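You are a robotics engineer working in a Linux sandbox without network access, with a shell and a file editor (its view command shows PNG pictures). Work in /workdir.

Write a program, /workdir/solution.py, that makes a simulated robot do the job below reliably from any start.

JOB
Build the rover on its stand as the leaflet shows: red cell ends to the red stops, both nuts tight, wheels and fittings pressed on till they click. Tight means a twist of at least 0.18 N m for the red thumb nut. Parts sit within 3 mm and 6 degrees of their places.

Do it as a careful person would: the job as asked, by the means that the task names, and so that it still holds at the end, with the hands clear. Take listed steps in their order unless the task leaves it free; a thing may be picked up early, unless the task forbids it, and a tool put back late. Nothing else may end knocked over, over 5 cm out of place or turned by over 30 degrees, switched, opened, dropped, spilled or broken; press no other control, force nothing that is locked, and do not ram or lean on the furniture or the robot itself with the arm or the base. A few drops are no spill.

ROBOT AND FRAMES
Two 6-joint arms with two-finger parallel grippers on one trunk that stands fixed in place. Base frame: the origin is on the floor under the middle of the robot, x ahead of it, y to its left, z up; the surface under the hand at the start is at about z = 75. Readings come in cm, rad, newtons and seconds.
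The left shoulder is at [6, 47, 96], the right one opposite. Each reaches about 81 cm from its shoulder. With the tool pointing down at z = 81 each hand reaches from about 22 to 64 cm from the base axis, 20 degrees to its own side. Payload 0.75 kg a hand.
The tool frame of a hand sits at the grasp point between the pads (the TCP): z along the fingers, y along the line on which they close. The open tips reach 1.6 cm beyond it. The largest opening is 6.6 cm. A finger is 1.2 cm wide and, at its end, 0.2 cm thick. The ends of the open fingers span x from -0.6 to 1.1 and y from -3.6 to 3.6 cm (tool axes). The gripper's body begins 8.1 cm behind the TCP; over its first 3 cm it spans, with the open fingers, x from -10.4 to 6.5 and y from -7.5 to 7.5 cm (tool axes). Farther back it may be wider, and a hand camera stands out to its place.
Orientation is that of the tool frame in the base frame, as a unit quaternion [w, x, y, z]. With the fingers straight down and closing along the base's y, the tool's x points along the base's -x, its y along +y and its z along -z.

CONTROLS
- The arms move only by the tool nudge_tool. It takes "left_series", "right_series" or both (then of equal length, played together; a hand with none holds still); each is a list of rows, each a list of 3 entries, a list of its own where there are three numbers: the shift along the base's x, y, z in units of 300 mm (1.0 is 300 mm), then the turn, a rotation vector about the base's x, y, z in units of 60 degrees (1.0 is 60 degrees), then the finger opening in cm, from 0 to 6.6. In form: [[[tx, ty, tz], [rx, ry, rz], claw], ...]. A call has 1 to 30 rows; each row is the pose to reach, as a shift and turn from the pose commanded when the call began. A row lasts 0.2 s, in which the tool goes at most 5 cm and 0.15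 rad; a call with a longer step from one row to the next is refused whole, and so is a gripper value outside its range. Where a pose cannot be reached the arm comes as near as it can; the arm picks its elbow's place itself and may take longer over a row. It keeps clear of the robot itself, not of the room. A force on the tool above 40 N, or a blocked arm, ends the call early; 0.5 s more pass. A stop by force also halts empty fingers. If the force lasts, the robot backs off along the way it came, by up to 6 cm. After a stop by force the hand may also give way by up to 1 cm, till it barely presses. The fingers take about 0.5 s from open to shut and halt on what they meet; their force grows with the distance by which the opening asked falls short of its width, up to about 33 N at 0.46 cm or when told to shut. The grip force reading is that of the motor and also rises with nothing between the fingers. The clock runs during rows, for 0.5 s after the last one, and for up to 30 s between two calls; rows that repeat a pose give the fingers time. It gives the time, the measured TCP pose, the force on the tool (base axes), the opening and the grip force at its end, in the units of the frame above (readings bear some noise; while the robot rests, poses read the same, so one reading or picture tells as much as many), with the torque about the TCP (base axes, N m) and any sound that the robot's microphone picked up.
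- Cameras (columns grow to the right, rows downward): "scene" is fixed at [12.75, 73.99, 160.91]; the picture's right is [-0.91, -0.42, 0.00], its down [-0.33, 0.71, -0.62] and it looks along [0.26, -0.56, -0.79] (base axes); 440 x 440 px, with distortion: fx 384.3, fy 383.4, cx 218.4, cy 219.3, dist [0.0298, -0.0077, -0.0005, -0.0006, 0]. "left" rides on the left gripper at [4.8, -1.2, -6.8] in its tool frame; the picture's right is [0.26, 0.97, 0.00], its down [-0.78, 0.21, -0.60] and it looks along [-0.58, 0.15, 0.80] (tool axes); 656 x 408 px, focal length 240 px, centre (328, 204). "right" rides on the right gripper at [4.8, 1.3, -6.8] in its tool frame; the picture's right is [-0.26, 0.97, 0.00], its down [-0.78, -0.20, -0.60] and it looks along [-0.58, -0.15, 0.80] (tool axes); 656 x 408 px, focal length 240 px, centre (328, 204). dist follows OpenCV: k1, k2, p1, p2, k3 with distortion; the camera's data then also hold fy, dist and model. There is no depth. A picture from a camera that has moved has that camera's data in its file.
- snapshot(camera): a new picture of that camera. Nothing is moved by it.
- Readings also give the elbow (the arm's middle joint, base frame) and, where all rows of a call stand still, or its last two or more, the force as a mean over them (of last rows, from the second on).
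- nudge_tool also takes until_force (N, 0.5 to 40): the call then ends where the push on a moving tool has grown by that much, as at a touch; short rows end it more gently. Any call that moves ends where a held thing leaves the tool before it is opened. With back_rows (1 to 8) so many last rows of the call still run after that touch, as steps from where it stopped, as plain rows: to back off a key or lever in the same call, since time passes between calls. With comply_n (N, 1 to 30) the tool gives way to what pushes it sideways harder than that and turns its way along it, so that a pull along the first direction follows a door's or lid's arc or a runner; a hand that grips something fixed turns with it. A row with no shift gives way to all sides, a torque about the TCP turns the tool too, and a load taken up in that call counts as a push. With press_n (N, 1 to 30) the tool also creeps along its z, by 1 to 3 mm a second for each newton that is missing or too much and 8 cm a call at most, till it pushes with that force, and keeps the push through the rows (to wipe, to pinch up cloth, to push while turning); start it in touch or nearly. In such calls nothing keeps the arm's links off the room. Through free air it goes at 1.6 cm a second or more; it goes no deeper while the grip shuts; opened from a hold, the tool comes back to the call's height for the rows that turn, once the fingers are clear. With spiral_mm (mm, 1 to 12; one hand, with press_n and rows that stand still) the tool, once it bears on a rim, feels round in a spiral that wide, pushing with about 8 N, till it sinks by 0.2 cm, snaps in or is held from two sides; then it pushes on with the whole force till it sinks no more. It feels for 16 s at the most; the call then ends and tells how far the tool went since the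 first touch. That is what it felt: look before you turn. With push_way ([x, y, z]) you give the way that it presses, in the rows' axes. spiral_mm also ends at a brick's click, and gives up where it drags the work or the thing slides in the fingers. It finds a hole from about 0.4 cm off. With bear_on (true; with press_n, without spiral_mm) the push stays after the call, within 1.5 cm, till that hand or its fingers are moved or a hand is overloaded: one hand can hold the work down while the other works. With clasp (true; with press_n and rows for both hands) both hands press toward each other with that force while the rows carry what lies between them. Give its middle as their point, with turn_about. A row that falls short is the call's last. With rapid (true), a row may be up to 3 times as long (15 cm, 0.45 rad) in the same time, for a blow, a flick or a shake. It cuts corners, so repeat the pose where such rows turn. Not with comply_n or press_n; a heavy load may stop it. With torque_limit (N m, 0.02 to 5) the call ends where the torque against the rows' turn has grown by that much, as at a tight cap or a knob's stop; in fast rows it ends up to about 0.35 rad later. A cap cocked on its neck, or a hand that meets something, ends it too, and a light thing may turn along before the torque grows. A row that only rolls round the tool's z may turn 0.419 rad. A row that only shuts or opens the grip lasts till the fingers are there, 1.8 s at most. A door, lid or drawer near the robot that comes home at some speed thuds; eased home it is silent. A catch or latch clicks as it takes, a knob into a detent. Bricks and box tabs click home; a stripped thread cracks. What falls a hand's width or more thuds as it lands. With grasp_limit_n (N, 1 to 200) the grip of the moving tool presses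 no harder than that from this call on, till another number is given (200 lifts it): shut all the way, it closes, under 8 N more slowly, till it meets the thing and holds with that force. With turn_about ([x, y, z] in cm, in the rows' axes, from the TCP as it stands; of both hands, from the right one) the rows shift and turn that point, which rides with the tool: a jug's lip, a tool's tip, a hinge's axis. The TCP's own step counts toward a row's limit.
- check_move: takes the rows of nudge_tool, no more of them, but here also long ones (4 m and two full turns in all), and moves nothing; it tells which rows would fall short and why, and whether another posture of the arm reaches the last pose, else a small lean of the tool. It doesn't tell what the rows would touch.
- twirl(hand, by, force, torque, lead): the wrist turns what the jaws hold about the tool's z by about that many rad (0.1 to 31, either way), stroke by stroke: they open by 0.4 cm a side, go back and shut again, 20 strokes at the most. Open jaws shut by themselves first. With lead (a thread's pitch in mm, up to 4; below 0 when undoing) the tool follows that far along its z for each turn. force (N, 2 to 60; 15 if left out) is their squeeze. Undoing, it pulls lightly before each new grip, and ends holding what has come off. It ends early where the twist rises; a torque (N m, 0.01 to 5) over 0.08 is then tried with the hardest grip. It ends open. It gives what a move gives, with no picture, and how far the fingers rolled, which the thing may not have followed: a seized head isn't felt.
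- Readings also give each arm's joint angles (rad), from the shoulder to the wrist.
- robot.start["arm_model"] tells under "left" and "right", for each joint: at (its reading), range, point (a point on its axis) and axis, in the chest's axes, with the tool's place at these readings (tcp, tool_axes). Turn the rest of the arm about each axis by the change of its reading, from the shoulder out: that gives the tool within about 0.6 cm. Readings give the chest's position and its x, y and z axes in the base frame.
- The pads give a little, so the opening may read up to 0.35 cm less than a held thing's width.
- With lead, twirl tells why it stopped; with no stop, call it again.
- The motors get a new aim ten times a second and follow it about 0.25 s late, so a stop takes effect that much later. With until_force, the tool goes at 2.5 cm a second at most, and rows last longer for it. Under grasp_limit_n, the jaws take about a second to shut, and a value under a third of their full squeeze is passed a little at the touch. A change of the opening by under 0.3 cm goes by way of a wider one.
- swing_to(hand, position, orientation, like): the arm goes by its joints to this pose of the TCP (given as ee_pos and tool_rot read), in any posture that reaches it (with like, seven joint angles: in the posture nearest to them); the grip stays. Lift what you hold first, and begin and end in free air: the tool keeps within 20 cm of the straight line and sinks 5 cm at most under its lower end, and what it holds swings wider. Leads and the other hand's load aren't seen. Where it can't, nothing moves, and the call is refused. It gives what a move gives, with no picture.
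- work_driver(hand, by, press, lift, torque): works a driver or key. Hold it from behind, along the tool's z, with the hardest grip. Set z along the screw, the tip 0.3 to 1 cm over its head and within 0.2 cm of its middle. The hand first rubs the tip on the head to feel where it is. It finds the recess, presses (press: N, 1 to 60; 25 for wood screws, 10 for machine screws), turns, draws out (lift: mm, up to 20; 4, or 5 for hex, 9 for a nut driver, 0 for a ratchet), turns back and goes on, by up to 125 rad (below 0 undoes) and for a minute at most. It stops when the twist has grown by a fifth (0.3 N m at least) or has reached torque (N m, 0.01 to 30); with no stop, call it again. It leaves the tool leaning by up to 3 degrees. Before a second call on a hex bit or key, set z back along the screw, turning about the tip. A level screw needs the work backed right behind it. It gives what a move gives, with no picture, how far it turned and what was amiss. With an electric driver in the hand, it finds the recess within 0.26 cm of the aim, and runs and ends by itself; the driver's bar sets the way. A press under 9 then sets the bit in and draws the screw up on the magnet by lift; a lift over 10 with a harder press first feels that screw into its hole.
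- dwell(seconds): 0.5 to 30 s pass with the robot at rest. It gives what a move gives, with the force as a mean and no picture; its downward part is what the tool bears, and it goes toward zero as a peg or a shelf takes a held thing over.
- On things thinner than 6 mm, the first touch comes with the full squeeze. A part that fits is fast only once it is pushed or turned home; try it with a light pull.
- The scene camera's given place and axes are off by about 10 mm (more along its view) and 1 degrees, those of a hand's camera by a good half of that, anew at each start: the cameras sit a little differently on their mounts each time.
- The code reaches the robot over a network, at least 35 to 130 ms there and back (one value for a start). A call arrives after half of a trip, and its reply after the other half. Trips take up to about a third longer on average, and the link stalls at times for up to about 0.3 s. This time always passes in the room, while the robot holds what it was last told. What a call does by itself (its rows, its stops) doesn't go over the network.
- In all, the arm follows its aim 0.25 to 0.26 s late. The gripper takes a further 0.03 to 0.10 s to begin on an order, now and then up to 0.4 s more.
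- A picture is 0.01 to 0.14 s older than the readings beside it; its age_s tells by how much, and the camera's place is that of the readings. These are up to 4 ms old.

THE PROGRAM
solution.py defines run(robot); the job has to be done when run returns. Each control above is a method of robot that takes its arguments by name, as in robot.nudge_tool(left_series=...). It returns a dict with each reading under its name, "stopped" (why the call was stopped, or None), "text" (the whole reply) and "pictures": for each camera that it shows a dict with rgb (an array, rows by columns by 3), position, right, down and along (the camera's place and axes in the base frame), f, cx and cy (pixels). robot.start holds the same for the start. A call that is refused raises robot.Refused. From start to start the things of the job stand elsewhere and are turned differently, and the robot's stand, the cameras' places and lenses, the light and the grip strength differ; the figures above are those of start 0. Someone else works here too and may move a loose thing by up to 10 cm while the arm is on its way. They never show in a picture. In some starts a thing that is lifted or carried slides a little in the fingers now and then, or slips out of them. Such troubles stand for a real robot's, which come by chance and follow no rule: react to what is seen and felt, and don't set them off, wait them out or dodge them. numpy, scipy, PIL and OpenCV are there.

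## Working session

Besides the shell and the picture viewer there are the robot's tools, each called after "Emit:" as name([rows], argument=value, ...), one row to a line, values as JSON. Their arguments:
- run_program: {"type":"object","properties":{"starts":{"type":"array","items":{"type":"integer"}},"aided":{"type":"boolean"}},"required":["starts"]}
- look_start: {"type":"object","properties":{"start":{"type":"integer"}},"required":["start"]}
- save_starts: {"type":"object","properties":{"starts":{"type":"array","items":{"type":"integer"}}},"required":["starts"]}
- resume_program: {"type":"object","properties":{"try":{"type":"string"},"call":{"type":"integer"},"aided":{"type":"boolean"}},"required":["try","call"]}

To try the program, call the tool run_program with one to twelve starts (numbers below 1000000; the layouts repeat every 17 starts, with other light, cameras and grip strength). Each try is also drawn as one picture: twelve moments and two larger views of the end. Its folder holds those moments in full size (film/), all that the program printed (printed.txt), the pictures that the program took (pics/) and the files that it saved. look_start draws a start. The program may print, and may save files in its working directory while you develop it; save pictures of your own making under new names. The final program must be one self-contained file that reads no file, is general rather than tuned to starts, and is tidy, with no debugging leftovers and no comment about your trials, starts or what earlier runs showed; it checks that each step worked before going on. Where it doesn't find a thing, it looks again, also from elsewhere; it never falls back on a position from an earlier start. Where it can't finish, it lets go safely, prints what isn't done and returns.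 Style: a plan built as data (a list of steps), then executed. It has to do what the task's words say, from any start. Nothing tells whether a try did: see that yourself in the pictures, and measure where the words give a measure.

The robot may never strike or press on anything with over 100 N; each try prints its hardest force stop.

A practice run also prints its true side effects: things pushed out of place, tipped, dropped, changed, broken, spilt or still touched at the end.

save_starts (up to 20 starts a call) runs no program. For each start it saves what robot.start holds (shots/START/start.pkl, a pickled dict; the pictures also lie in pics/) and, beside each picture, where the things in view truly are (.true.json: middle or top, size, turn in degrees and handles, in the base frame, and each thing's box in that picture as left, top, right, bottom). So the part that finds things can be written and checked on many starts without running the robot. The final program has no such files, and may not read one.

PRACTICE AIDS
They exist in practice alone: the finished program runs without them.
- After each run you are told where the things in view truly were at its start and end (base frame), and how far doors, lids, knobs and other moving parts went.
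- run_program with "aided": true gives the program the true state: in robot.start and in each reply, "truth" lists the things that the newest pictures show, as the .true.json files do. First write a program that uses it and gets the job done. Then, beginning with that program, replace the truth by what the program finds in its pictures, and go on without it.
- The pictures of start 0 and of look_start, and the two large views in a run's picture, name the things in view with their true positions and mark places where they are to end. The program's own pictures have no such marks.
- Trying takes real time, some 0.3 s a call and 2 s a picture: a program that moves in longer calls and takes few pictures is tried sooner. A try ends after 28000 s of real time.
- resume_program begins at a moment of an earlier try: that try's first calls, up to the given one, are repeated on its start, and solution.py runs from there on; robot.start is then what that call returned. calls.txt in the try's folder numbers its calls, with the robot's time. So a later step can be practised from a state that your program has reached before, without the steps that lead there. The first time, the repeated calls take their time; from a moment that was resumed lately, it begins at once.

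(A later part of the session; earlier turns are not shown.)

```bash
cd /workdir && wc -l src/*.py && cat src/i_plan.py src/j_run.py
```

```text
   256 src/a_geometry.py
   145 src/b_parts.py
   325 src/c_vision.py
    83 src/d_robot.py
   390 src/e_world.py
    45 src/e_zchart.py
   138 src/f_arm.py
   150 src/g_planner.py
   413 src/h_skills.py
   426 src/i_plan.py
    49 src/j_run.py
  2420 total


# ---------------------------------------------------------------- building

# For each kind: how deep its seat is, how near home counts as in, how widely the seat may be felt for, and with what push.
FITS = {CHASSIS: (0.9, 0.45, 0.68, 2.5), MOTOR: (1.7, 0.35, 0.57, 3.5), CELL: (1.5, 0.35, 0.57, 3.5), BUMPER: (1.1, 0.4, 0.46, 2.5),
        DECK: (1.0, 0.35, 0.57, 3.0), NUT: (0.75, 0.8, 0.35, 2.5), SENSOR: (0.7, 0.4, 0.46, 2.5), BOARD: (0.6, 0.38, 0.35, 3.0),
        ANTENNA: (0.85, 0.4, 0.57, 2.5), LIDAR: (0.75, 0.4, 0.57, 3.5), WHEEL: (1.25, 0.4, 0.68, 4.5)}


class Seat:
    """A step of the leaflet: a kind of part, what it sits on and where, and how it holds."""

    def __init__(self, name, kind, base, where, hold):
        self.name, self.kind, self.base, self.where, self.hold = name, kind, base, where, hold
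        self.depth, self.near, self.reach, self.push = FITS[kind]
        self.point = kind.pivot if kind in (MOTOR, CELL) else np.zeros(3)


def across(x, y, z, side):
    """A pose whose z axis points to one side of the rover."""
    return shift(x, y, z) @ rot_x(-side * PI / 2)


CORNERS = {"front left": (1, 1), "front right": (1, -1), "rear left": (-1, 1), "rear right": (-1, -1)}
SEATS = [
    Seat("chassis", CHASSIS, "stand", np.eye(4), "lies"),
    *[Seat(f"{name} motor", MOTOR, "chassis", across(6.2 * a, 0.36 * b, 1.64, b), "lies") for name, (a, b) in CORNERS.items()],
    Seat("front cell", CELL, "chassis", across(2, -3.25, 1.31, 1), "lies"),
    Seat("rear cell", CELL, "chassis", across(-2, 3.25, 1.31, -1), "lies"),
    Seat("bumper", BUMPER, "chassis", shift(10.5, 0, 0.4), "snaps"),
    Seat("deck", DECK, "chassis", shift(z=3.0), "lies"),
    Seat("left nut", NUT, "deck", shift(0, 4.7, 0.3), "screws"),
    Seat("right nut", NUT, "deck", shift(0, -4.7, 0.3), "screws"),
    Seat("sensor", SENSOR, "deck", shift(8.22, 0, 0.5), "snaps"),
    Seat("board", BOARD, "deck", shift(-5.41, 0, 0.56), "snaps"),
    Seat("antenna", ANTENNA, "deck", shift(-8.21, 4.5, 0.66), "snaps"),
    Seat("scanner", LIDAR, "deck", shift(2.4, 0, 2.08), "snaps"),
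    *[Seat(f"{name} wheel", WHEEL, f"{name} motor", shift(z=5.49), "snaps") for name in CORNERS],
]

SMALL = NUT, SENSOR, BOARD, BUMPER, LIDAR
THREAD, PITCH, TIGHT = 0.5, 0.085, 0.18


def surplus(twists):
    """The latest twists read while turning a nut, less those with which it ran free."""
    return np.array(twists[-15:]) - min(np.median(twists[:12] or [0]), 0.09)


def tight(twists):
    return (surplus(twists) > 1.1 * TIGHT).sum() >= 3


class Builder(Workshop):
    """Fits the parts."""

    def __init__(self, robot):
        super().__init__(robot)
        self.parts, self.way_in, self.stand_was = {}, -UP, None

    def goal(self, seat):
        base = self.parts[seat.base].pose
        return base @ seat.where, -base[:3, 2]

    @property
    def landmark(self):
        """The topmost large part, by which the rover is seen."""
        return next(self.parts[name] for name in ("deck", "chassis", "stand") if name in self.parts)

    def goal_costs(self, seat, thing):
        """Costs and tool poses, for each arm and grip, of putting a thing on its seat."""
        where, way = self.goal(seat)
        if seat.hold != "screws":
            return self.costs(seat.kind, where, thing, (seat.depth + 0.7) * way)
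        arcs = [(grip, *self.arc(arm, where, thing, grip)) for arm in self.arms.values() for grip in GRIPS[seat.kind]]
        return (np.array([grip.cost + 5 / sweep if sweep > 0.8 else np.inf for grip, _, sweep in arcs]),
                [where @ rot_z(first) @ grip.tool for grip, first, _ in arcs])

    def choose(self, seat):
        """The part for a seat: the one that is under way, or else the nearest."""
        loose = [thing for thing in self.world.of(seat.kind) if not thing.fitted]
        shoulder = self.arms["left"].linkage.shoulder
        return min(loose, key=lambda thing: (thing.parent is None, norm(thing.middle - shoulder)), default=None)

    def rehearse(self, stand):
        """Builds the rest in thought, on a stand at some pose: for each part the costs at its seat, and how hemmed in it gets."""
        saved, parts = [(thing, thing.local, thing.fitted) for thing in self.world.things], dict(self.parts)
        now = {thing: self.costs(thing.kind, thing.pose, thing)[0].min() for thing in self.world.things if not thing.fitted}
        self.parts["stand"].local, out = stand, {}
        for seat in SEATS:
            thing = self.choose(seat)
            if seat.name not in self.parts and seat.base in self.parts and thing is not None:
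                kind, where = thing.kind, thing.pose
                above = np.concatenate([self.obstacles(without=thing) - height * UP for height in (1, 2.5, 4)])
                above = above[(np.linalg.norm(above - thing.middle, axis=1) < kind.size + 1) & (above[:, 2] > thing.middle[2])]
                roofed = len(above) > 0 and kind.hull.distance(carry(inv(where), above)).min() < 0.2
                hemmed = 10 if roofed else min(self.costs(kind, where, thing)[0].min(), 10) - min(now[thing], 10)
                costs = self.goal_costs(seat, thing)[0]
                if not kind.round:
                    costs += 6 * np.tile([np.isinf(crowding(*headroom(where @ grip.tool, grip.opening))) for grip in GRIPS[kind]], 2)
                out[thing] = costs, hemmed
                thing.local, thing.fitted, self.parts[seat.name] = self.goal(seat)[0], True, thing
        for thing, local, fitted in saved:
            thing.local, thing.fitted = local, fitted
        self.parts = parts
        return out

    def burden(self, stand):
        """How hard it would be to build on a stand at some pose."""
        return sum(max(min(costs.min(), 12) - 2.5, 0) + 0.1 * min(costs.min(), 12)
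                   + max(hemmed, 0) * (0.1 if thing.kind in SMALL else 0.5)
                   for thing, (costs, hemmed) in self.rehearse(stand).items())

    def nearer_stands(self):
        """Poses for the stand that are handier for the left arm, have room, and aren't far from where it stood."""
        was, shoulder, chart, options = self.stand_was, self.arms["left"].linkage.shoulder, self.world.chart, []
        free = chart.bare | (STAND.hull.distance(carry(inv(was), Chart.CELLS + 0.5 * UP)) < 2.5)
        for thing in self.world.things:
            if thing.kind in SMALL:
                free |= np.linalg.norm((Chart.CELLS - thing.middle)[..., :2], axis=2) < thing.kind.size + 2
        inward = unit((shoulder - was[:3, 3]) * [1, 1, 0])
        askew = wrap(2 * (np.arctan2(inward[1], inward[0]) - heading(was))) / 2
        for swing, length, angle in itertools.product((0, 30, -30, 60, -60, 90, -90), (4.0, 2.5), (20, -20, 10, -10, 0)):
            where = pose(carry(rot_z(swing * DEG), length * inward)) @ was @ rot_z(angle * DEG)
            swept = np.concatenate([carry(step, STAND.coarse) for step in between(was, where, 1.5, 0.15)])
            big = [carry(thing.pose, thing.kind.coarse) for thing in self.world.things if thing.kind not in SMALL + (STAND,)]
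            if free[chart.cell(swept)].all() and cKDTree(swept).query(np.concatenate(big))[0].min() > 1.2:
                options.append((norm((where[:3, 3] - shoulder)[:2]) + 9 * abs(abs(askew - angle * DEG) - 30 * DEG), where))
        return [where for _, where in sorted(options, key=lambda option: option[0])[:3]]

    def arrange(self):
        """Settles which way the rover will face, clears its surroundings, and draws the stand nearer if the far side needs it."""
        stand = self.parts["stand"] = self.world.of(STAND)[0]
        stand.fitted, self.stand_was = True, stand.pose if self.stand_was is None else self.stand_was
        options = [(self.burden(stand.pose @ rot_z(flip)), stand.pose, flip) for flip in (0, PI)]
        if min(option[0] for option in options) > 6:
            options += [(self.burden(where @ rot_z(flip)) + 2.5, where, flip) for where in self.nearer_stands() for flip in (0, PI)]
        _, where, flip = min(options, key=lambda option: option[0])
        stand.local, where = stand.local @ rot_z(flip), where @ rot_z(flip)
        offset = inv(stand.pose) @ where
        self.clear(where)
        if norm(offset[:3, 3]) > 0.1:
            self.draw(stand, stand.pose @ offset)

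    def clear(self, stand=None):
        """Lays aside the parts that the rover would hem in."""
        for thing, (costs, hemmed) in self.rehearse(self.parts["stand"].pose if stand is None else stand).items():
            if hemmed > 2.5 and thing.kind in (SMALL if "chassis" not in self.parts else SMALL + (WHEEL,)) and self.resting_places(thing):
                self.fetch(thing, np.minimum(costs, 12), True)

    def draw(self, stand, goal):
        """Slides the stand by its pins toward a pose, as far as it follows a gentle pull."""
        arm, grip, tool, _ = self.route(stand, self.costs(STAND, goal, stand)[0])
        rest = step_between(stand.pose, goal)
        if not self.take(stand, arm, grip, tool):
            raise Trouble("the stand has moved")
        self.holds(arm)
        goal, hold, lag, level = moved(stand.pose, rest), inv(stand.local), np.zeros(6), np.array([1, 1, 0, 0, 0, 1])
        for left in range(11, 0, -1):
            rest = step_between(stand.pose, goal) * level
            if norm(rest[:3]) < 0.3 and (abs(rest[5]) < 2.5 * DEG or left < 3) or norm(lag) > 3 or arm.gap < grip.width - 0.3:
                break
            rest *= np.repeat([min(1, 0.8 / norm(rest[:3])), min(1, 4.5 * DEG / (abs(rest[5]) + 1e-9))], 3)
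            aim = moved(stand.pose, rest) @ hold
            arm.bear(moved(aim, lag))
            lag[:2] += 0.8 * step_between(arm.pose, aim)[:2]
            stand.loosen(spread((0.1, 0.1, 0.01), (0.1, 0.1, 3)))
            self.holds(arm)
        arm.relax()
        self.let_go(arm)
        stand.loosen(spread((0.3, 0.3, 0.02), (0.1, 0.1, 3)))
        self.sight_rover()

    def sight_rover(self):
        """Measures the rover, or its bare stand, from above; seeks it if it has moved."""
        stand, arm = self.parts["stand"], self.arms["left"]
        for distance, slant, swing in ((24, 20, 0), (27, 25, 35), (27, 25, -35), (33, 20, 0)):
            tool = self.view_from(arm, self.landmark.middle, distance, slant, swing)
            if tool is not None:
                self.travel(arm, tool, WIDEST)
                view = self.look(arm)[0]
                if self.world.observe(arm, view, self.landmark, least=0.55) or self.landmark is stand and self.relocate(arm, view, stand):
                    return view
                stand.loosen(spread((0.4, 0.4, 0.1), (1, 1, 4)))
        raise Trouble("the rover isn't where it was")

    def misfit(self, seat, thing):
        """How far a thing is short of its seat, its offset across the way in, and by what angle it is turned."""
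        where, way = self.goal(seat)
        where = nearest_spin(where, thing.pose) if seat.kind.round else where
        offset = carry(thing.pose, seat.point) - carry(where, seat.point)
        return -offset @ way, offset - way * (offset @ way), norm(step_between(where, thing.pose)[3:])

    def short_of(self, arm, seat, distance, aside=0):
        """The tool's pose at which the held thing is some distance short of its seat."""
        where, way = self.goal(seat)
        return pose(aside - distance * way) @ self.hand_for(arm, where, arm.pose)

    def approach(self, arm, seat):
        """Carries the held thing to near its seat, after a look past it if it hides the rover from there."""
        base = self.landmark
        k = list(self.arms.values()).index(arm) * len(GRIPS[seat.kind]) + GRIPS[seat.kind].index(arm.grip)
        cost, tool = (entries[k] for entries in self.goal_costs(seat, arm.held))
        if np.isinf(cost):
            raise Trouble("the hand has no room at the seat")
        before = pose(-(seat.depth + 0.7) * self.goal(seat)[1])
        for hidden in (self.in_sight(arm, before @ tool, base) < 0.2, True):
            if hidden:
                self.peek(arm, before @ tool, base)
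            self.travel(arm, self.within_reach(arm, shift(z=2.2) @ before @ self.hand_for(arm, self.goal(seat)[0], tool)))
            if self.check_hold(arm, base)[1] or hidden:
                break
        arm.line(self.short_of(arm, seat, seat.depth + 0.7), stride=0.8)
        self.check_hold(arm, base)

    def enter(self, arm, seat):
        """Leads the held thing into its seat by short steps, rubbing it round where it sticks; tells if it went in."""
        thing, base, way = arm.held, self.landmark, self.goal(seat)[1]
        arm.line(self.short_of(arm, seat, seat.depth + 0.3), stride=0.6)
        self.check_hold(arm, base)
        arm.settle(self.short_of(arm, seat, seat.depth + 0.25), 0.07, way, carry(thing.local, seat.point))
        short, aside, radius = self.misfit(seat, thing)[0], 0, 0
        while radius < seat.reach:
            if radius:
                self.rub(arm, seat, self.short_of(arm, seat, short, aside), radius)
            else:
                arm.bear(self.short_of(arm, seat, max(short - 0.5, -0.15), aside))
            if arm.clicked:
                return True
            self.check_hold(arm, base)
            was, (short, offset, angle) = short, self.misfit(seat, thing)
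            stuck, inside = was - short < 0.13, short < seat.depth - 0.2
            if angle > 5 * DEG or inside and norm(offset) > seat.reach:
                return False
            aside = offset if radius and inside and not stuck else aside
            if seat.hold == "snaps" and short < seat.near:
                return self.press_home(arm, seat, aside)
            if short < (seat.near if stuck and radius else 0.15):
                return True
            radius = radius + 0.11 if stuck else 0
        return False

    def rub(self, arm, seat, middle, radius):
        """Slides the held thing once round a circle, under a light push."""
        way, first = self.goal(seat)[1], self.parts[seat.base].pose[:3, 0]
        circle = [pose(turn(angle * way) @ first * radius) @ middle for angle in np.linspace(0, 2 * PI, 13)]
        arm.bear(*circle, push=seat.push * (1 + 1.3 * radius) * way)

    def press_home(self, arm, seat, aside):
        """Presses harder by small steps till the part clicks."""
        home, way = self.short_of(arm, seat, 0, aside), self.goal(seat)[1]
        for beyond in np.arange(0.1, 1.6, 0.12):
            if arm.clicked or arm.miss(home) @ way < -0.4:
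                break
            arm.bear(pose(beyond * way) @ home)
        return arm.clicked

    def insert(self, arm, seat):
        """Brings the held thing home; it is drawn out and tried anew if it doesn't go in or is heard to pop out."""
        thing, self.way_in = arm.held, self.goal(seat)[1]
        for _ in range(4):
            arm.heard = ""
            if self.enter(arm, seat):
                if seat.hold == "snaps":
                    arm.jaws(arm.grip.opening)
                if seat.hold != "snaps" or arm.clicked:
                    self.way_in = -UP
                    return
                arm.relax()
                arm.jaws(0)
            arm.line(pose((self.misfit(seat, thing)[0] - seat.depth - 0.6) * self.way_in) @ arm.pose, stride=0.5)
            self.check_hold(arm, self.landmark)
        raise Trouble(f"the {seat.name} doesn't go in")

    def arc(self, arm, where, nut, grip):
        """The longest clockwise turn that a grip can give a nut at some pose: its first angle and its sweep."""
        obstacles, pitch = self.obstacles(where[:3, 3], nut), 6 * DEG
        obstacles = obstacles[np.linalg.norm(obstacles - where[:3, 3], axis=1) < 25]
        tools = np.array([where @ rot_z(-k * pitch) @ grip.tool for k in range(60)])
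        joints = arm.tool.joints_for(tools)
        good = np.isfinite(strain(joints)) & (np.abs(joints - np.roll(joints, 1, 0)).max(1) < 0.4)
        good &= [ok and np.isfinite(crowding(*clearance(tool, grip.opening, obstacles))) for tool, ok in zip(tools, good)]
        runs = [np.argmin(np.r_[np.roll(good, -k), False]) for k in range(60)]
        return -np.argmax(runs) * pitch, max(max(runs) - 1, 0) * pitch

    def roll(self, arm, axis, hold, first, last, push=None):
        """Turns the hand about the z axis of a pose, from one angle to another."""
        angles = np.linspace(first, last, int(abs(last - first) / 0.13) + 2)[1:]
        stopped = arm.follow(arm.postures([axis @ rot_z(angle) @ hold for angle in angles]), push and -push * UP)
        if stopped and not (push and "left the tool" in stopped and arm.gap > 2):
            raise Trouble(f"the {arm.side} arm stopped: {stopped}")

    def reach_nut(self, seat):
        """Brings an open hand round a nut that is on its stud."""
        nut, count = self.parts[seat.name], len(GRIPS[NUT])
        costs, tools = self.goal_costs(seat, nut)
        k = (costs + self.shunned[NUT]).argmin()
        if np.isinf(costs[k]):
            raise Trouble("no hand can turn the nut")
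        arm, self.last_grip = list(self.arms.values())[k // count], (NUT, k)
        arm.grip = GRIPS[NUT][k % count]
        self.travel(arm, self.within_reach(arm, self.grip_pose(nut, arm.grip, tools[k]) @ shift(z=-4)), arm.grip.opening)
        self.look(arm, self.landmark, nut)
        arm.line(self.grip_pose(nut, arm.grip, tools[k]), stride=0.7)
        return arm

    def screw(self, seat):
        """Runs a nut down its stud stroke by stroke, till the twist, less the arm's own friction, is well past tight."""
        nut, deck, twists = self.parts[seat.name], self.parts[seat.base], []
        arm = self.holder(nut) or self.reach_nut(seat)
        height = THREAD if arm.held is nut else np.clip(self.misfit(seat, nut)[0], 0, THREAD)
        hold = inv(nearest_spin(inv(arm.pose) @ nut.pose, inv(arm.grip.tool)))
        angle = heading(inv(self.goal(seat)[0]) @ arm.pose @ inv(hold))
        while not tight(twists):
            first, sweep = self.arc(arm, self.goal(seat)[0], nut, arm.grip)
            angle = first - sweep / 2 + wrap(angle - first + sweep / 2)
            if arm.held is None:
                axis, hold = self.goal(seat)[0] @ shift(z=height), arm.grip.tool
                self.roll(arm, axis, hold, angle, first)
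                arm.settle(axis @ rot_z(first) @ hold, 0.12)
                arm.jaws(0)
                angle = first
            end = first - sweep
            while angle > end + 0.02 and not tight(twists):
                step = min(angle - end, 0.1 if (surplus(twists)[-4:] > 0.09).any() else 0.8)
                height = max(0, height - PITCH * step / (2 * PI))
                self.roll(arm, self.goal(seat)[0] @ shift(z=height), hold, angle, angle - step, 1.5)
                angle -= step
                twists.append(arm.torque[2])
            arm.jaws(arm.grip.opening)
            if arm.held is not None:
                nut.attach(deck, spread(0.1, 2))
                arm.held = None
            nut.reset(deck, seat.where @ shift(z=height), spread((0.05, 0.05, 0.12), 1))
            view = self.look(arm, deck)[0]
            if not self.world.observe(arm, view, nut, least=0.3):
                raise Trouble("the nut isn't seen on its stud")
            if len(twists) > 110 and not tight(twists):
                raise Trouble("the nut doesn't get tight")
        arm.line(self.within_reach(arm, arm.pose @ shift(z=-4.5)))
        nut.confine(nearest_spin(self.goal(seat)[0], nut.pose), spread(0.05, 0.5))

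    def seated(self, arm, seat, thing):
        """Looks, from a second place if need be, whether a part that was let go sits in its seat."""
        leeway = 0.45 if seat.kind is CHASSIS else 0.28
        for number in range(2):
            view = self.look(arm)[0] if number == 0 else self.sight_rover()
            arm = arm if number == 0 else self.arms["left"]
            if number == 0:
                self.world.observe(arm, view, self.landmark, least=0.48)
            seen = self.world.observe(arm, view, thing, least=0.4)
            short, aside, angle = self.misfit(seat, thing)
            if seen and max(abs(short), norm(aside)) < leeway and angle < 5 * DEG:
                return True
            thing.loosen(spread(0.15, 2))
        return False

    def mount(self, seat):
        """Puts a part on its seat; a nut stays in the fingers, on the tip of its stud."""
        if seat.name in self.parts:
            return
        if self.choose(seat) is None:
            self.seek(seat.kind)
        thing, base = self.choose(seat), self.parts[seat.base]
        if thing is None:
            raise Trouble(f"no {seat.kind.name} is to be found")
        costs = self.goal_costs(seat, thing)[0]
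        offers = np.tile([grip is OFFER for grip in GRIPS[seat.kind]], 2)
        onward = np.repeat(costs.reshape(2, -1).min(1)[::-1] + 1, len(GRIPS[seat.kind]))
        arm = self.holder(thing) or self.fetch(thing, np.where(offers, onward, costs))
        if arm.grip is OFFER:
            arm = self.hand_over(arm, np.where(offers, np.inf, costs))
        self.approach(arm, seat)
        self.insert(arm, seat)
        if seat.hold == "lies":
            arm.relax()
        else:
            thing.fitted, self.parts[seat.name] = True, thing
        if seat.hold != "screws":
            self.let_go(arm, base)
            seated = self.seated(arm, seat, thing)
            thing.fitted, self.parts[seat.name] = seated if seat.hold == "lies" else arm.clicked, thing
            if not thing.fitted:
                del self.parts[seat.name]
                raise Trouble(f"the {seat.name} doesn't sit right")
            where = self.goal(seat)[0]
            thing.confine(nearest_spin(where, thing.pose) if seat.kind.round else where, spread((0.06, 0.06, 0.03), 0.5))

    def regroup(self, put_back):
        """Brings both hands into free air after some trouble; what one holds is kept or put back."""
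        if self.last_grip is not None:
            self.shunned[self.last_grip[0]][self.last_grip[1]] += 1
        way, self.way_in, self.last_grip = self.way_in, -UP, None
        for arm in self.arms.values():
            thing = arm.held
            arm.relax()
            self.check_grip(arm)
            if thing is not None and thing.fitted:
                self.let_go(arm, None if thing.kind is STAND else self.landmark)
            elif thing is not None:
                if arm.pose[2, 3] < TABLE + 14:
                    arm.line(self.within_reach(arm, pose(-2 * way) @ arm.pose))
                if put_back and thing.kind is not ANTENNA:
                    self.set_down(arm, thing.taken_from)
            elif arm.pose[2, 3] < TABLE + 14:
                arm.jaws(max(arm.gap, arm.grip.opening if arm.grip else 0))
                arm.line(self.within_reach(arm, arm.pose @ shift(z=-4)))
        if "stand" in self.parts and all(arm.held is None for arm in self.arms.values()):
            self.sight_rover()

    def inspect(self):
        """Looks the finished rover over and names the parts that are seen out of place."""
        view = self.sight_rover()
        for seat in SEATS[9:]:
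            thing = self.parts[seat.name]
            seen = self.world.observe(self.arms["left"], view, thing, spread(0.1, 1.5), 0.35)
            short, aside, angle = self.misfit(seat, thing)
            if seen is False or np.hypot(short, norm(aside)) > 0.3 or angle > 6 * DEG:
                print(f"the {seat.name} may not sit right")

    def park(self):
        for arm in self.arms.values():
            if arm.held is not None:
                self.set_down(arm, arm.held.taken_from)
            arm.go(plan_way(arm, PARKED[arm.side], self.obstacles()))


# ---------------------------------------------------------------- the plan

def steps(seats):
    """The steps that fit some parts: what each is called, what does it, and with what."""
    out = []
    for seat in seats:
        out.append((f"fit the {seat.name}", Builder.mount, [seat]))
        if seat.hold == "screws":
            out.append((f"tighten the {seat.name}", Builder.screw, [seat]))
    return out


PLAN = [
    ("find the kit", Builder.survey, []),
    ("make room round the stand", Builder.arrange, []),
    *steps(SEATS[:7]),
    ("make room round the chassis", Builder.clear, []),
    *steps(SEATS[7:]),
    ("look the rover over", Builder.inspect, []),
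]
ATTEMPTS = 6


def attempt(builder, name, action, arguments):
    """Does something; tells if it went without trouble."""
    try:
        action(builder, *arguments)
        return True
    except (Trouble, builder.robot.Refused) as trouble:
        print(f"{name}: {trouble}")
        return False


def carry_out(builder, step):
    """Does a step, regrouping and trying anew after trouble; tells if it is done."""
    for number in range(ATTEMPTS):
        if attempt(builder, *step):
            return True
        any(attempt(builder, "regroup", Builder.regroup, [number > 0]) for _ in range(3))
    return False


def run(robot):
    builder = Builder(robot)
    left = list(itertools.dropwhile(functools.partial(carry_out, builder), PLAN))
    carry_out(builder, ("park the hands", Builder.park, []))
    print("not done: " + ", ".join(name for name, _, _ in left) if left else "the rover is built")
```

```bash
cd /workdir && cat src/g_planner.py
```

```text
# ---------------------------------------------------------------- grips, and room for the hand

X, Y, Z = np.eye(3)
SPINS = np.array([rot_z(k * PI / 20) for k in range(40)])


@functools.cache
def hand_shape(gap):
    solids = fingers(gap) + knuckles(gap) + HAND_BODY
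    return np.array([s.planes for s in solids]), np.concatenate([s.corners for s in solids])


def clearance(tool, gap, points):
    """How far some points are from the fingers and from the rest of the hand."""
    local = (points - tool[:3, 3]) @ tool[:3, :3]
    local = local[(np.abs(local[:, :2]) < (13, 10)).all(1) & (local[:, 2] < 3.5) & (local[:, 2] > -26)]
    planes = hand_shape(round(gap, 1))[0]
    distance = (local @ planes[..., :3].reshape(-1, 3).T + planes[..., 3].ravel()).reshape(-1, len(planes), 6).max(2)
    return distance[:, :2].min(initial=2), distance[:, 2:].min(initial=2.5)


def headroom(tools, gap):
    """How high the fingers and the rest of the hand are over the table."""
    heights = tools[..., 2, :3] @ hand_shape(round(gap, 1))[1].T + tools[..., 2, 3:] - TABLE
    return heights[..., :16].min(-1), heights[..., 16:].min(-1)


def crowding(finger_room, body_room):
    cost = 2 * ramp(finger_room, 0.35, 0) ** 2 + 3 * ramp(body_room, 2.2, 0.4) ** 2
    return np.where((finger_room > 0) & (body_room > 0.4), cost, np.inf)


class Grip:
    """A way to hold a thing: the tool's pose in the thing's frame, the thing's width there and the opening before."""

    def __init__(self, tool, width, opening, cost):
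        self.tool, self.width, self.opening, self.cost = tool, width, opening, cost


def grips(point, closing, approach, width, depth, leans=(0, 15, -15, 30, -30), room=0.6, cost=0.0, tip=TIP):
    """Grips whose tips pass a point by some depth, leaning about the line on which they close."""
    out = []
    for lean, sign in itertools.product(leans, SIGNS):
        y, z = sign * np.array(closing, float), turn(np.array(closing) * lean * DEG) @ approach
        tool = pose(point + depth * z, np.array([np.cross(y, z), y, z]).T) @ pose(-tip)
        out.append(Grip(tool, width, min(width + 2 * room, WIDEST), cost + (lean / 40) ** 2))
    return out


WIDE = (0, 15, -15, 30, -30, 42, -42)
# By its top end the antenna is offered to the other hand.
OFFER = grips((0, 0, 7.0), Y, -Z, 0.7, 0.45, (-55,), 0.9)[0]
HAND = Kind("hand", 0, fingers(OFFER.width) + knuckles(OFFER.width) + HAND_BODY, "black", 1, [])
GRIPS = {
    STAND: grips((0, 0, 0.45), Y, -Z, 5.15, 0.33, (0, 8, -8), 0.55),
    CHASSIS: [g for s in SIGNS for g in grips((6.2 * s, 0, 1.35), X, -Z, 3.3, 0, (0, 15, -15), 0.3)],
    MOTOR: grips((0, 0, 2.6), Y, X, 2.44, 0.5, WIDE, 0.45) + grips((0, 0, 2.6), Y, Z, 2.44, 0.5, (45, -45), cost=1)[:2]
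    + grips((0, 0, 3.6), Y, -Z, 2.5, 0.5, (45,), cost=1),
    CELL: grips((0, 0, 3.25), Y, X, 1.8, 0.4, WIDE, 0.5) + grips((0, 0, 3.6), Y, -Z, 1.8, 0.4, (45,), cost=1),
    BUMPER: grips((0.15, 0, 1.95), Y, -Z, 3.16, 0, WIDE + (52, -52)),
    DECK: [g for a in range(0, 180, 30) for g in grips((2.4, 0, 1.5), rot_z(a * DEG)[:3, 0], -Z, 2.56, 0.3)],
    NUT: grips((0, 0, 1.0), Y, -Z, 2.55, 0.3, (0, 12, -12, 24, -24, 40, -40, 49, -49), tip=TIP * Z),
    SENSOR: grips((-0.54, 0, 2.15), Y, -Z, 4.5, 0.55, (0, 20, -20, 35, 45, 55, 70, 90, 135, -70, -90, -110), 0.45)
    + grips((-0.54, 0, 2.45), Y, -Z, 4.5, 0.45, (-42, -48, -52), 0.45, -1)
    + grips((-0.54, 0, 1.6), Y, -Z, 4.5, 0.35, (-123, -132, -141), 0.45, -8)
    + [g for s in SIGNS for g in grips((-0.54, 1.75 * s, 2.15), Z, X, 2.1, 0.5, s * np.array([0, -20, -33, -42, -50]), cost=1.5)]
    + [g for s in SIGNS for g in grips((-0.54, 0, 2.15), unit([0, 4.5, 2.1 * s]), X, 4.9, 0.5, (42, -42, 50.5, -50.5), cost=3)],
    BOARD: [g for x in (0, -1.5, 1.5) for g in grips((x, 0, 1.19), Y, -Z, 4.8, 0.45, WIDE + (49, -49), cost=abs(x) / 2)]
    + grips((0, 0, 1.19), X, -Z, 6.0, 0.45, WIDE, cost=4),
    ANTENNA: grips((0, 0, 2.5), Y, -Z, 1.2, 0.4, WIDE + (55, -55, 70, -70), 0.8) + [OFFER],
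    LIDAR: grips((0, 0, 2.0), Y, -Z, 4.76, 0.45, WIDE + (50, -50)),
    WHEEL: grips((0, 0, 2.3), Y, X, 5.88, 0.4, (0, 8, -8, 15, -15, 22, -22, 30, -30, 42, -42, 55, -55, 90, -90))
    + grips((-2.55, 0, 2.3), Z, X, 2.2, 0.55, (0, 20, -20, 40, -40), 0.5, 0.8),
}


def hand_poses(arm, kind, where, obstacles, run_up=None):
    """For each grip on a thing at some pose, the least cost of holding it there, and the tool's pose for that."""
    spins, out = SPINS if kind.round else SPINS[:1], []
    for grip in GRIPS[kind]:
        tools = where @ spins @ grip.tool
        back = tools.copy()
        back[:, :3, 3] -= 3.5 * tools[:, :3, 2] if run_up is None else run_up
        costs = strain(arm.tool.joints_for(tools)) + 0.3 * strain(arm.tool.joints_for(back)) + grip.cost / 2
        costs += 2.5 * (1 + tools[:, 2, 2]) + crowding(*headroom(tools, grip.opening))
        costs += 1.5 * ramp(unit(tools[:, :3, :3] @ (arm.mount[:3, 3] - TIP))[:, 2], 0.6, 0.1)
        best = np.inf, None
        for k in np.argsort(costs):
            if costs[k] >= best[0]:
                break
            room = np.minimum(clearance(tools[k], grip.opening, obstacles), clearance(back[k], grip.opening, obstacles))
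            if run_up is None and 0 < room[0] and room[1] <= 0.4:
                steeper = tools[k], tools[k] @ shift(z=-2), shift(z=2) @ back[k]
                room = np.min([clearance(tool, grip.opening, obstacles) for tool in steeper], 0)
            if costs[k] + crowding(*room) < best[0]:
                best = costs[k] + crowding(*room), tools[k]
        out.append(best)
    return np.array([cost for cost, _ in out]), [tool for _, tool in out]


def joint_way(arm, postures):
    """Rows along straight lines of the joints, from the present posture through some others."""
    path = [arm.joints]
    for posture in postures:
        start = path[-1]
        tools = [arm.linkage.tool(start + (posture - start) * share) for share in np.linspace(0, 1, 7)]
        steps = np.array([step_between(a, b) for a, b in zip(tools, tools[1:])])
        count = int(6 * max(np.linalg.norm(steps[:, :3], axis=1).max() / 4.2, np.linalg.norm(steps[:, 3:], axis=1).max() / 0.13)) + 1
        path += [start + (posture - start) * (k + 1) / count for k in range(count)]
    return np.array(path[1:-1] + [path[-1] + (path[-2] - path[-1]) * share for share in (0.4, 0.1, 0)])


def way_room(arm, path, obstacles, tree):
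    """For each posture on a path, how far the hand and what it holds stay from everything else."""
    rooms = []
    for posture in path:
        tool = arm.tool.pose_at(posture)
        room = min(*clearance(tool, max(arm.gap, arm.claw), obstacles), *headroom(tool, WIDEST))
        if arm.held is not None:
            load = carry(tool @ arm.held.local, arm.held.kind.coarse)
            room = min(room, load[:, 2].min() - TABLE - 0.8, tree.query(load, distance_upper_bound=2.5)[0].min() - 0.4)
        rooms.append(room)
    return np.array(rooms)


def plan_way(arm, target, obstacles):
    """A path of postures to a tool pose that keeps clear of some points, over them if need be."""
    goal, tree, best = arm.tool.joints_for(target), cKDTree(obstacles), (-np.inf, None)
    needed = min(1.9, *way_room(arm, [arm.joints, goal], obstacles, tree) - 0.1)
    inward = unit((arm.linkage.shoulder - (target[:3, 3] + arm.pose[:3, 3]) / 2) * [1, 1, 0])
    for rise, pull in ((0, 0), (2, 0), (5, 0), (9, 0), (5, 6), (13, 6), (9, 13), (16, 13)):
        level = max(target[2, 3], arm.pose[2, 3]) + rise
        vias = []
        for end in (arm.pose, target) if rise else ():
            for extra in (0, 2, 4, 7, 10):
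                via = arm.tool.joints_for(pose((pull + extra) * inward + (level - end[2, 3]) * UP) @ end)
                if np.isfinite(strain(via)):
                    vias.append(via)
                    break
        path = joint_way(arm, vias + [goal])
        fine = np.concatenate([path, (path + np.r_[[arm.joints], path[:-1]]) / 2])
        room = way_room(arm, fine, obstacles, tree).min()
        if room >= needed:
            return path
        best = max(best, (room, path), key=lambda entry: entry[0])
    if best[0] < min(needed, 0.5):
        raise Trouble("no clear way for the hand")
    return best[1]
```

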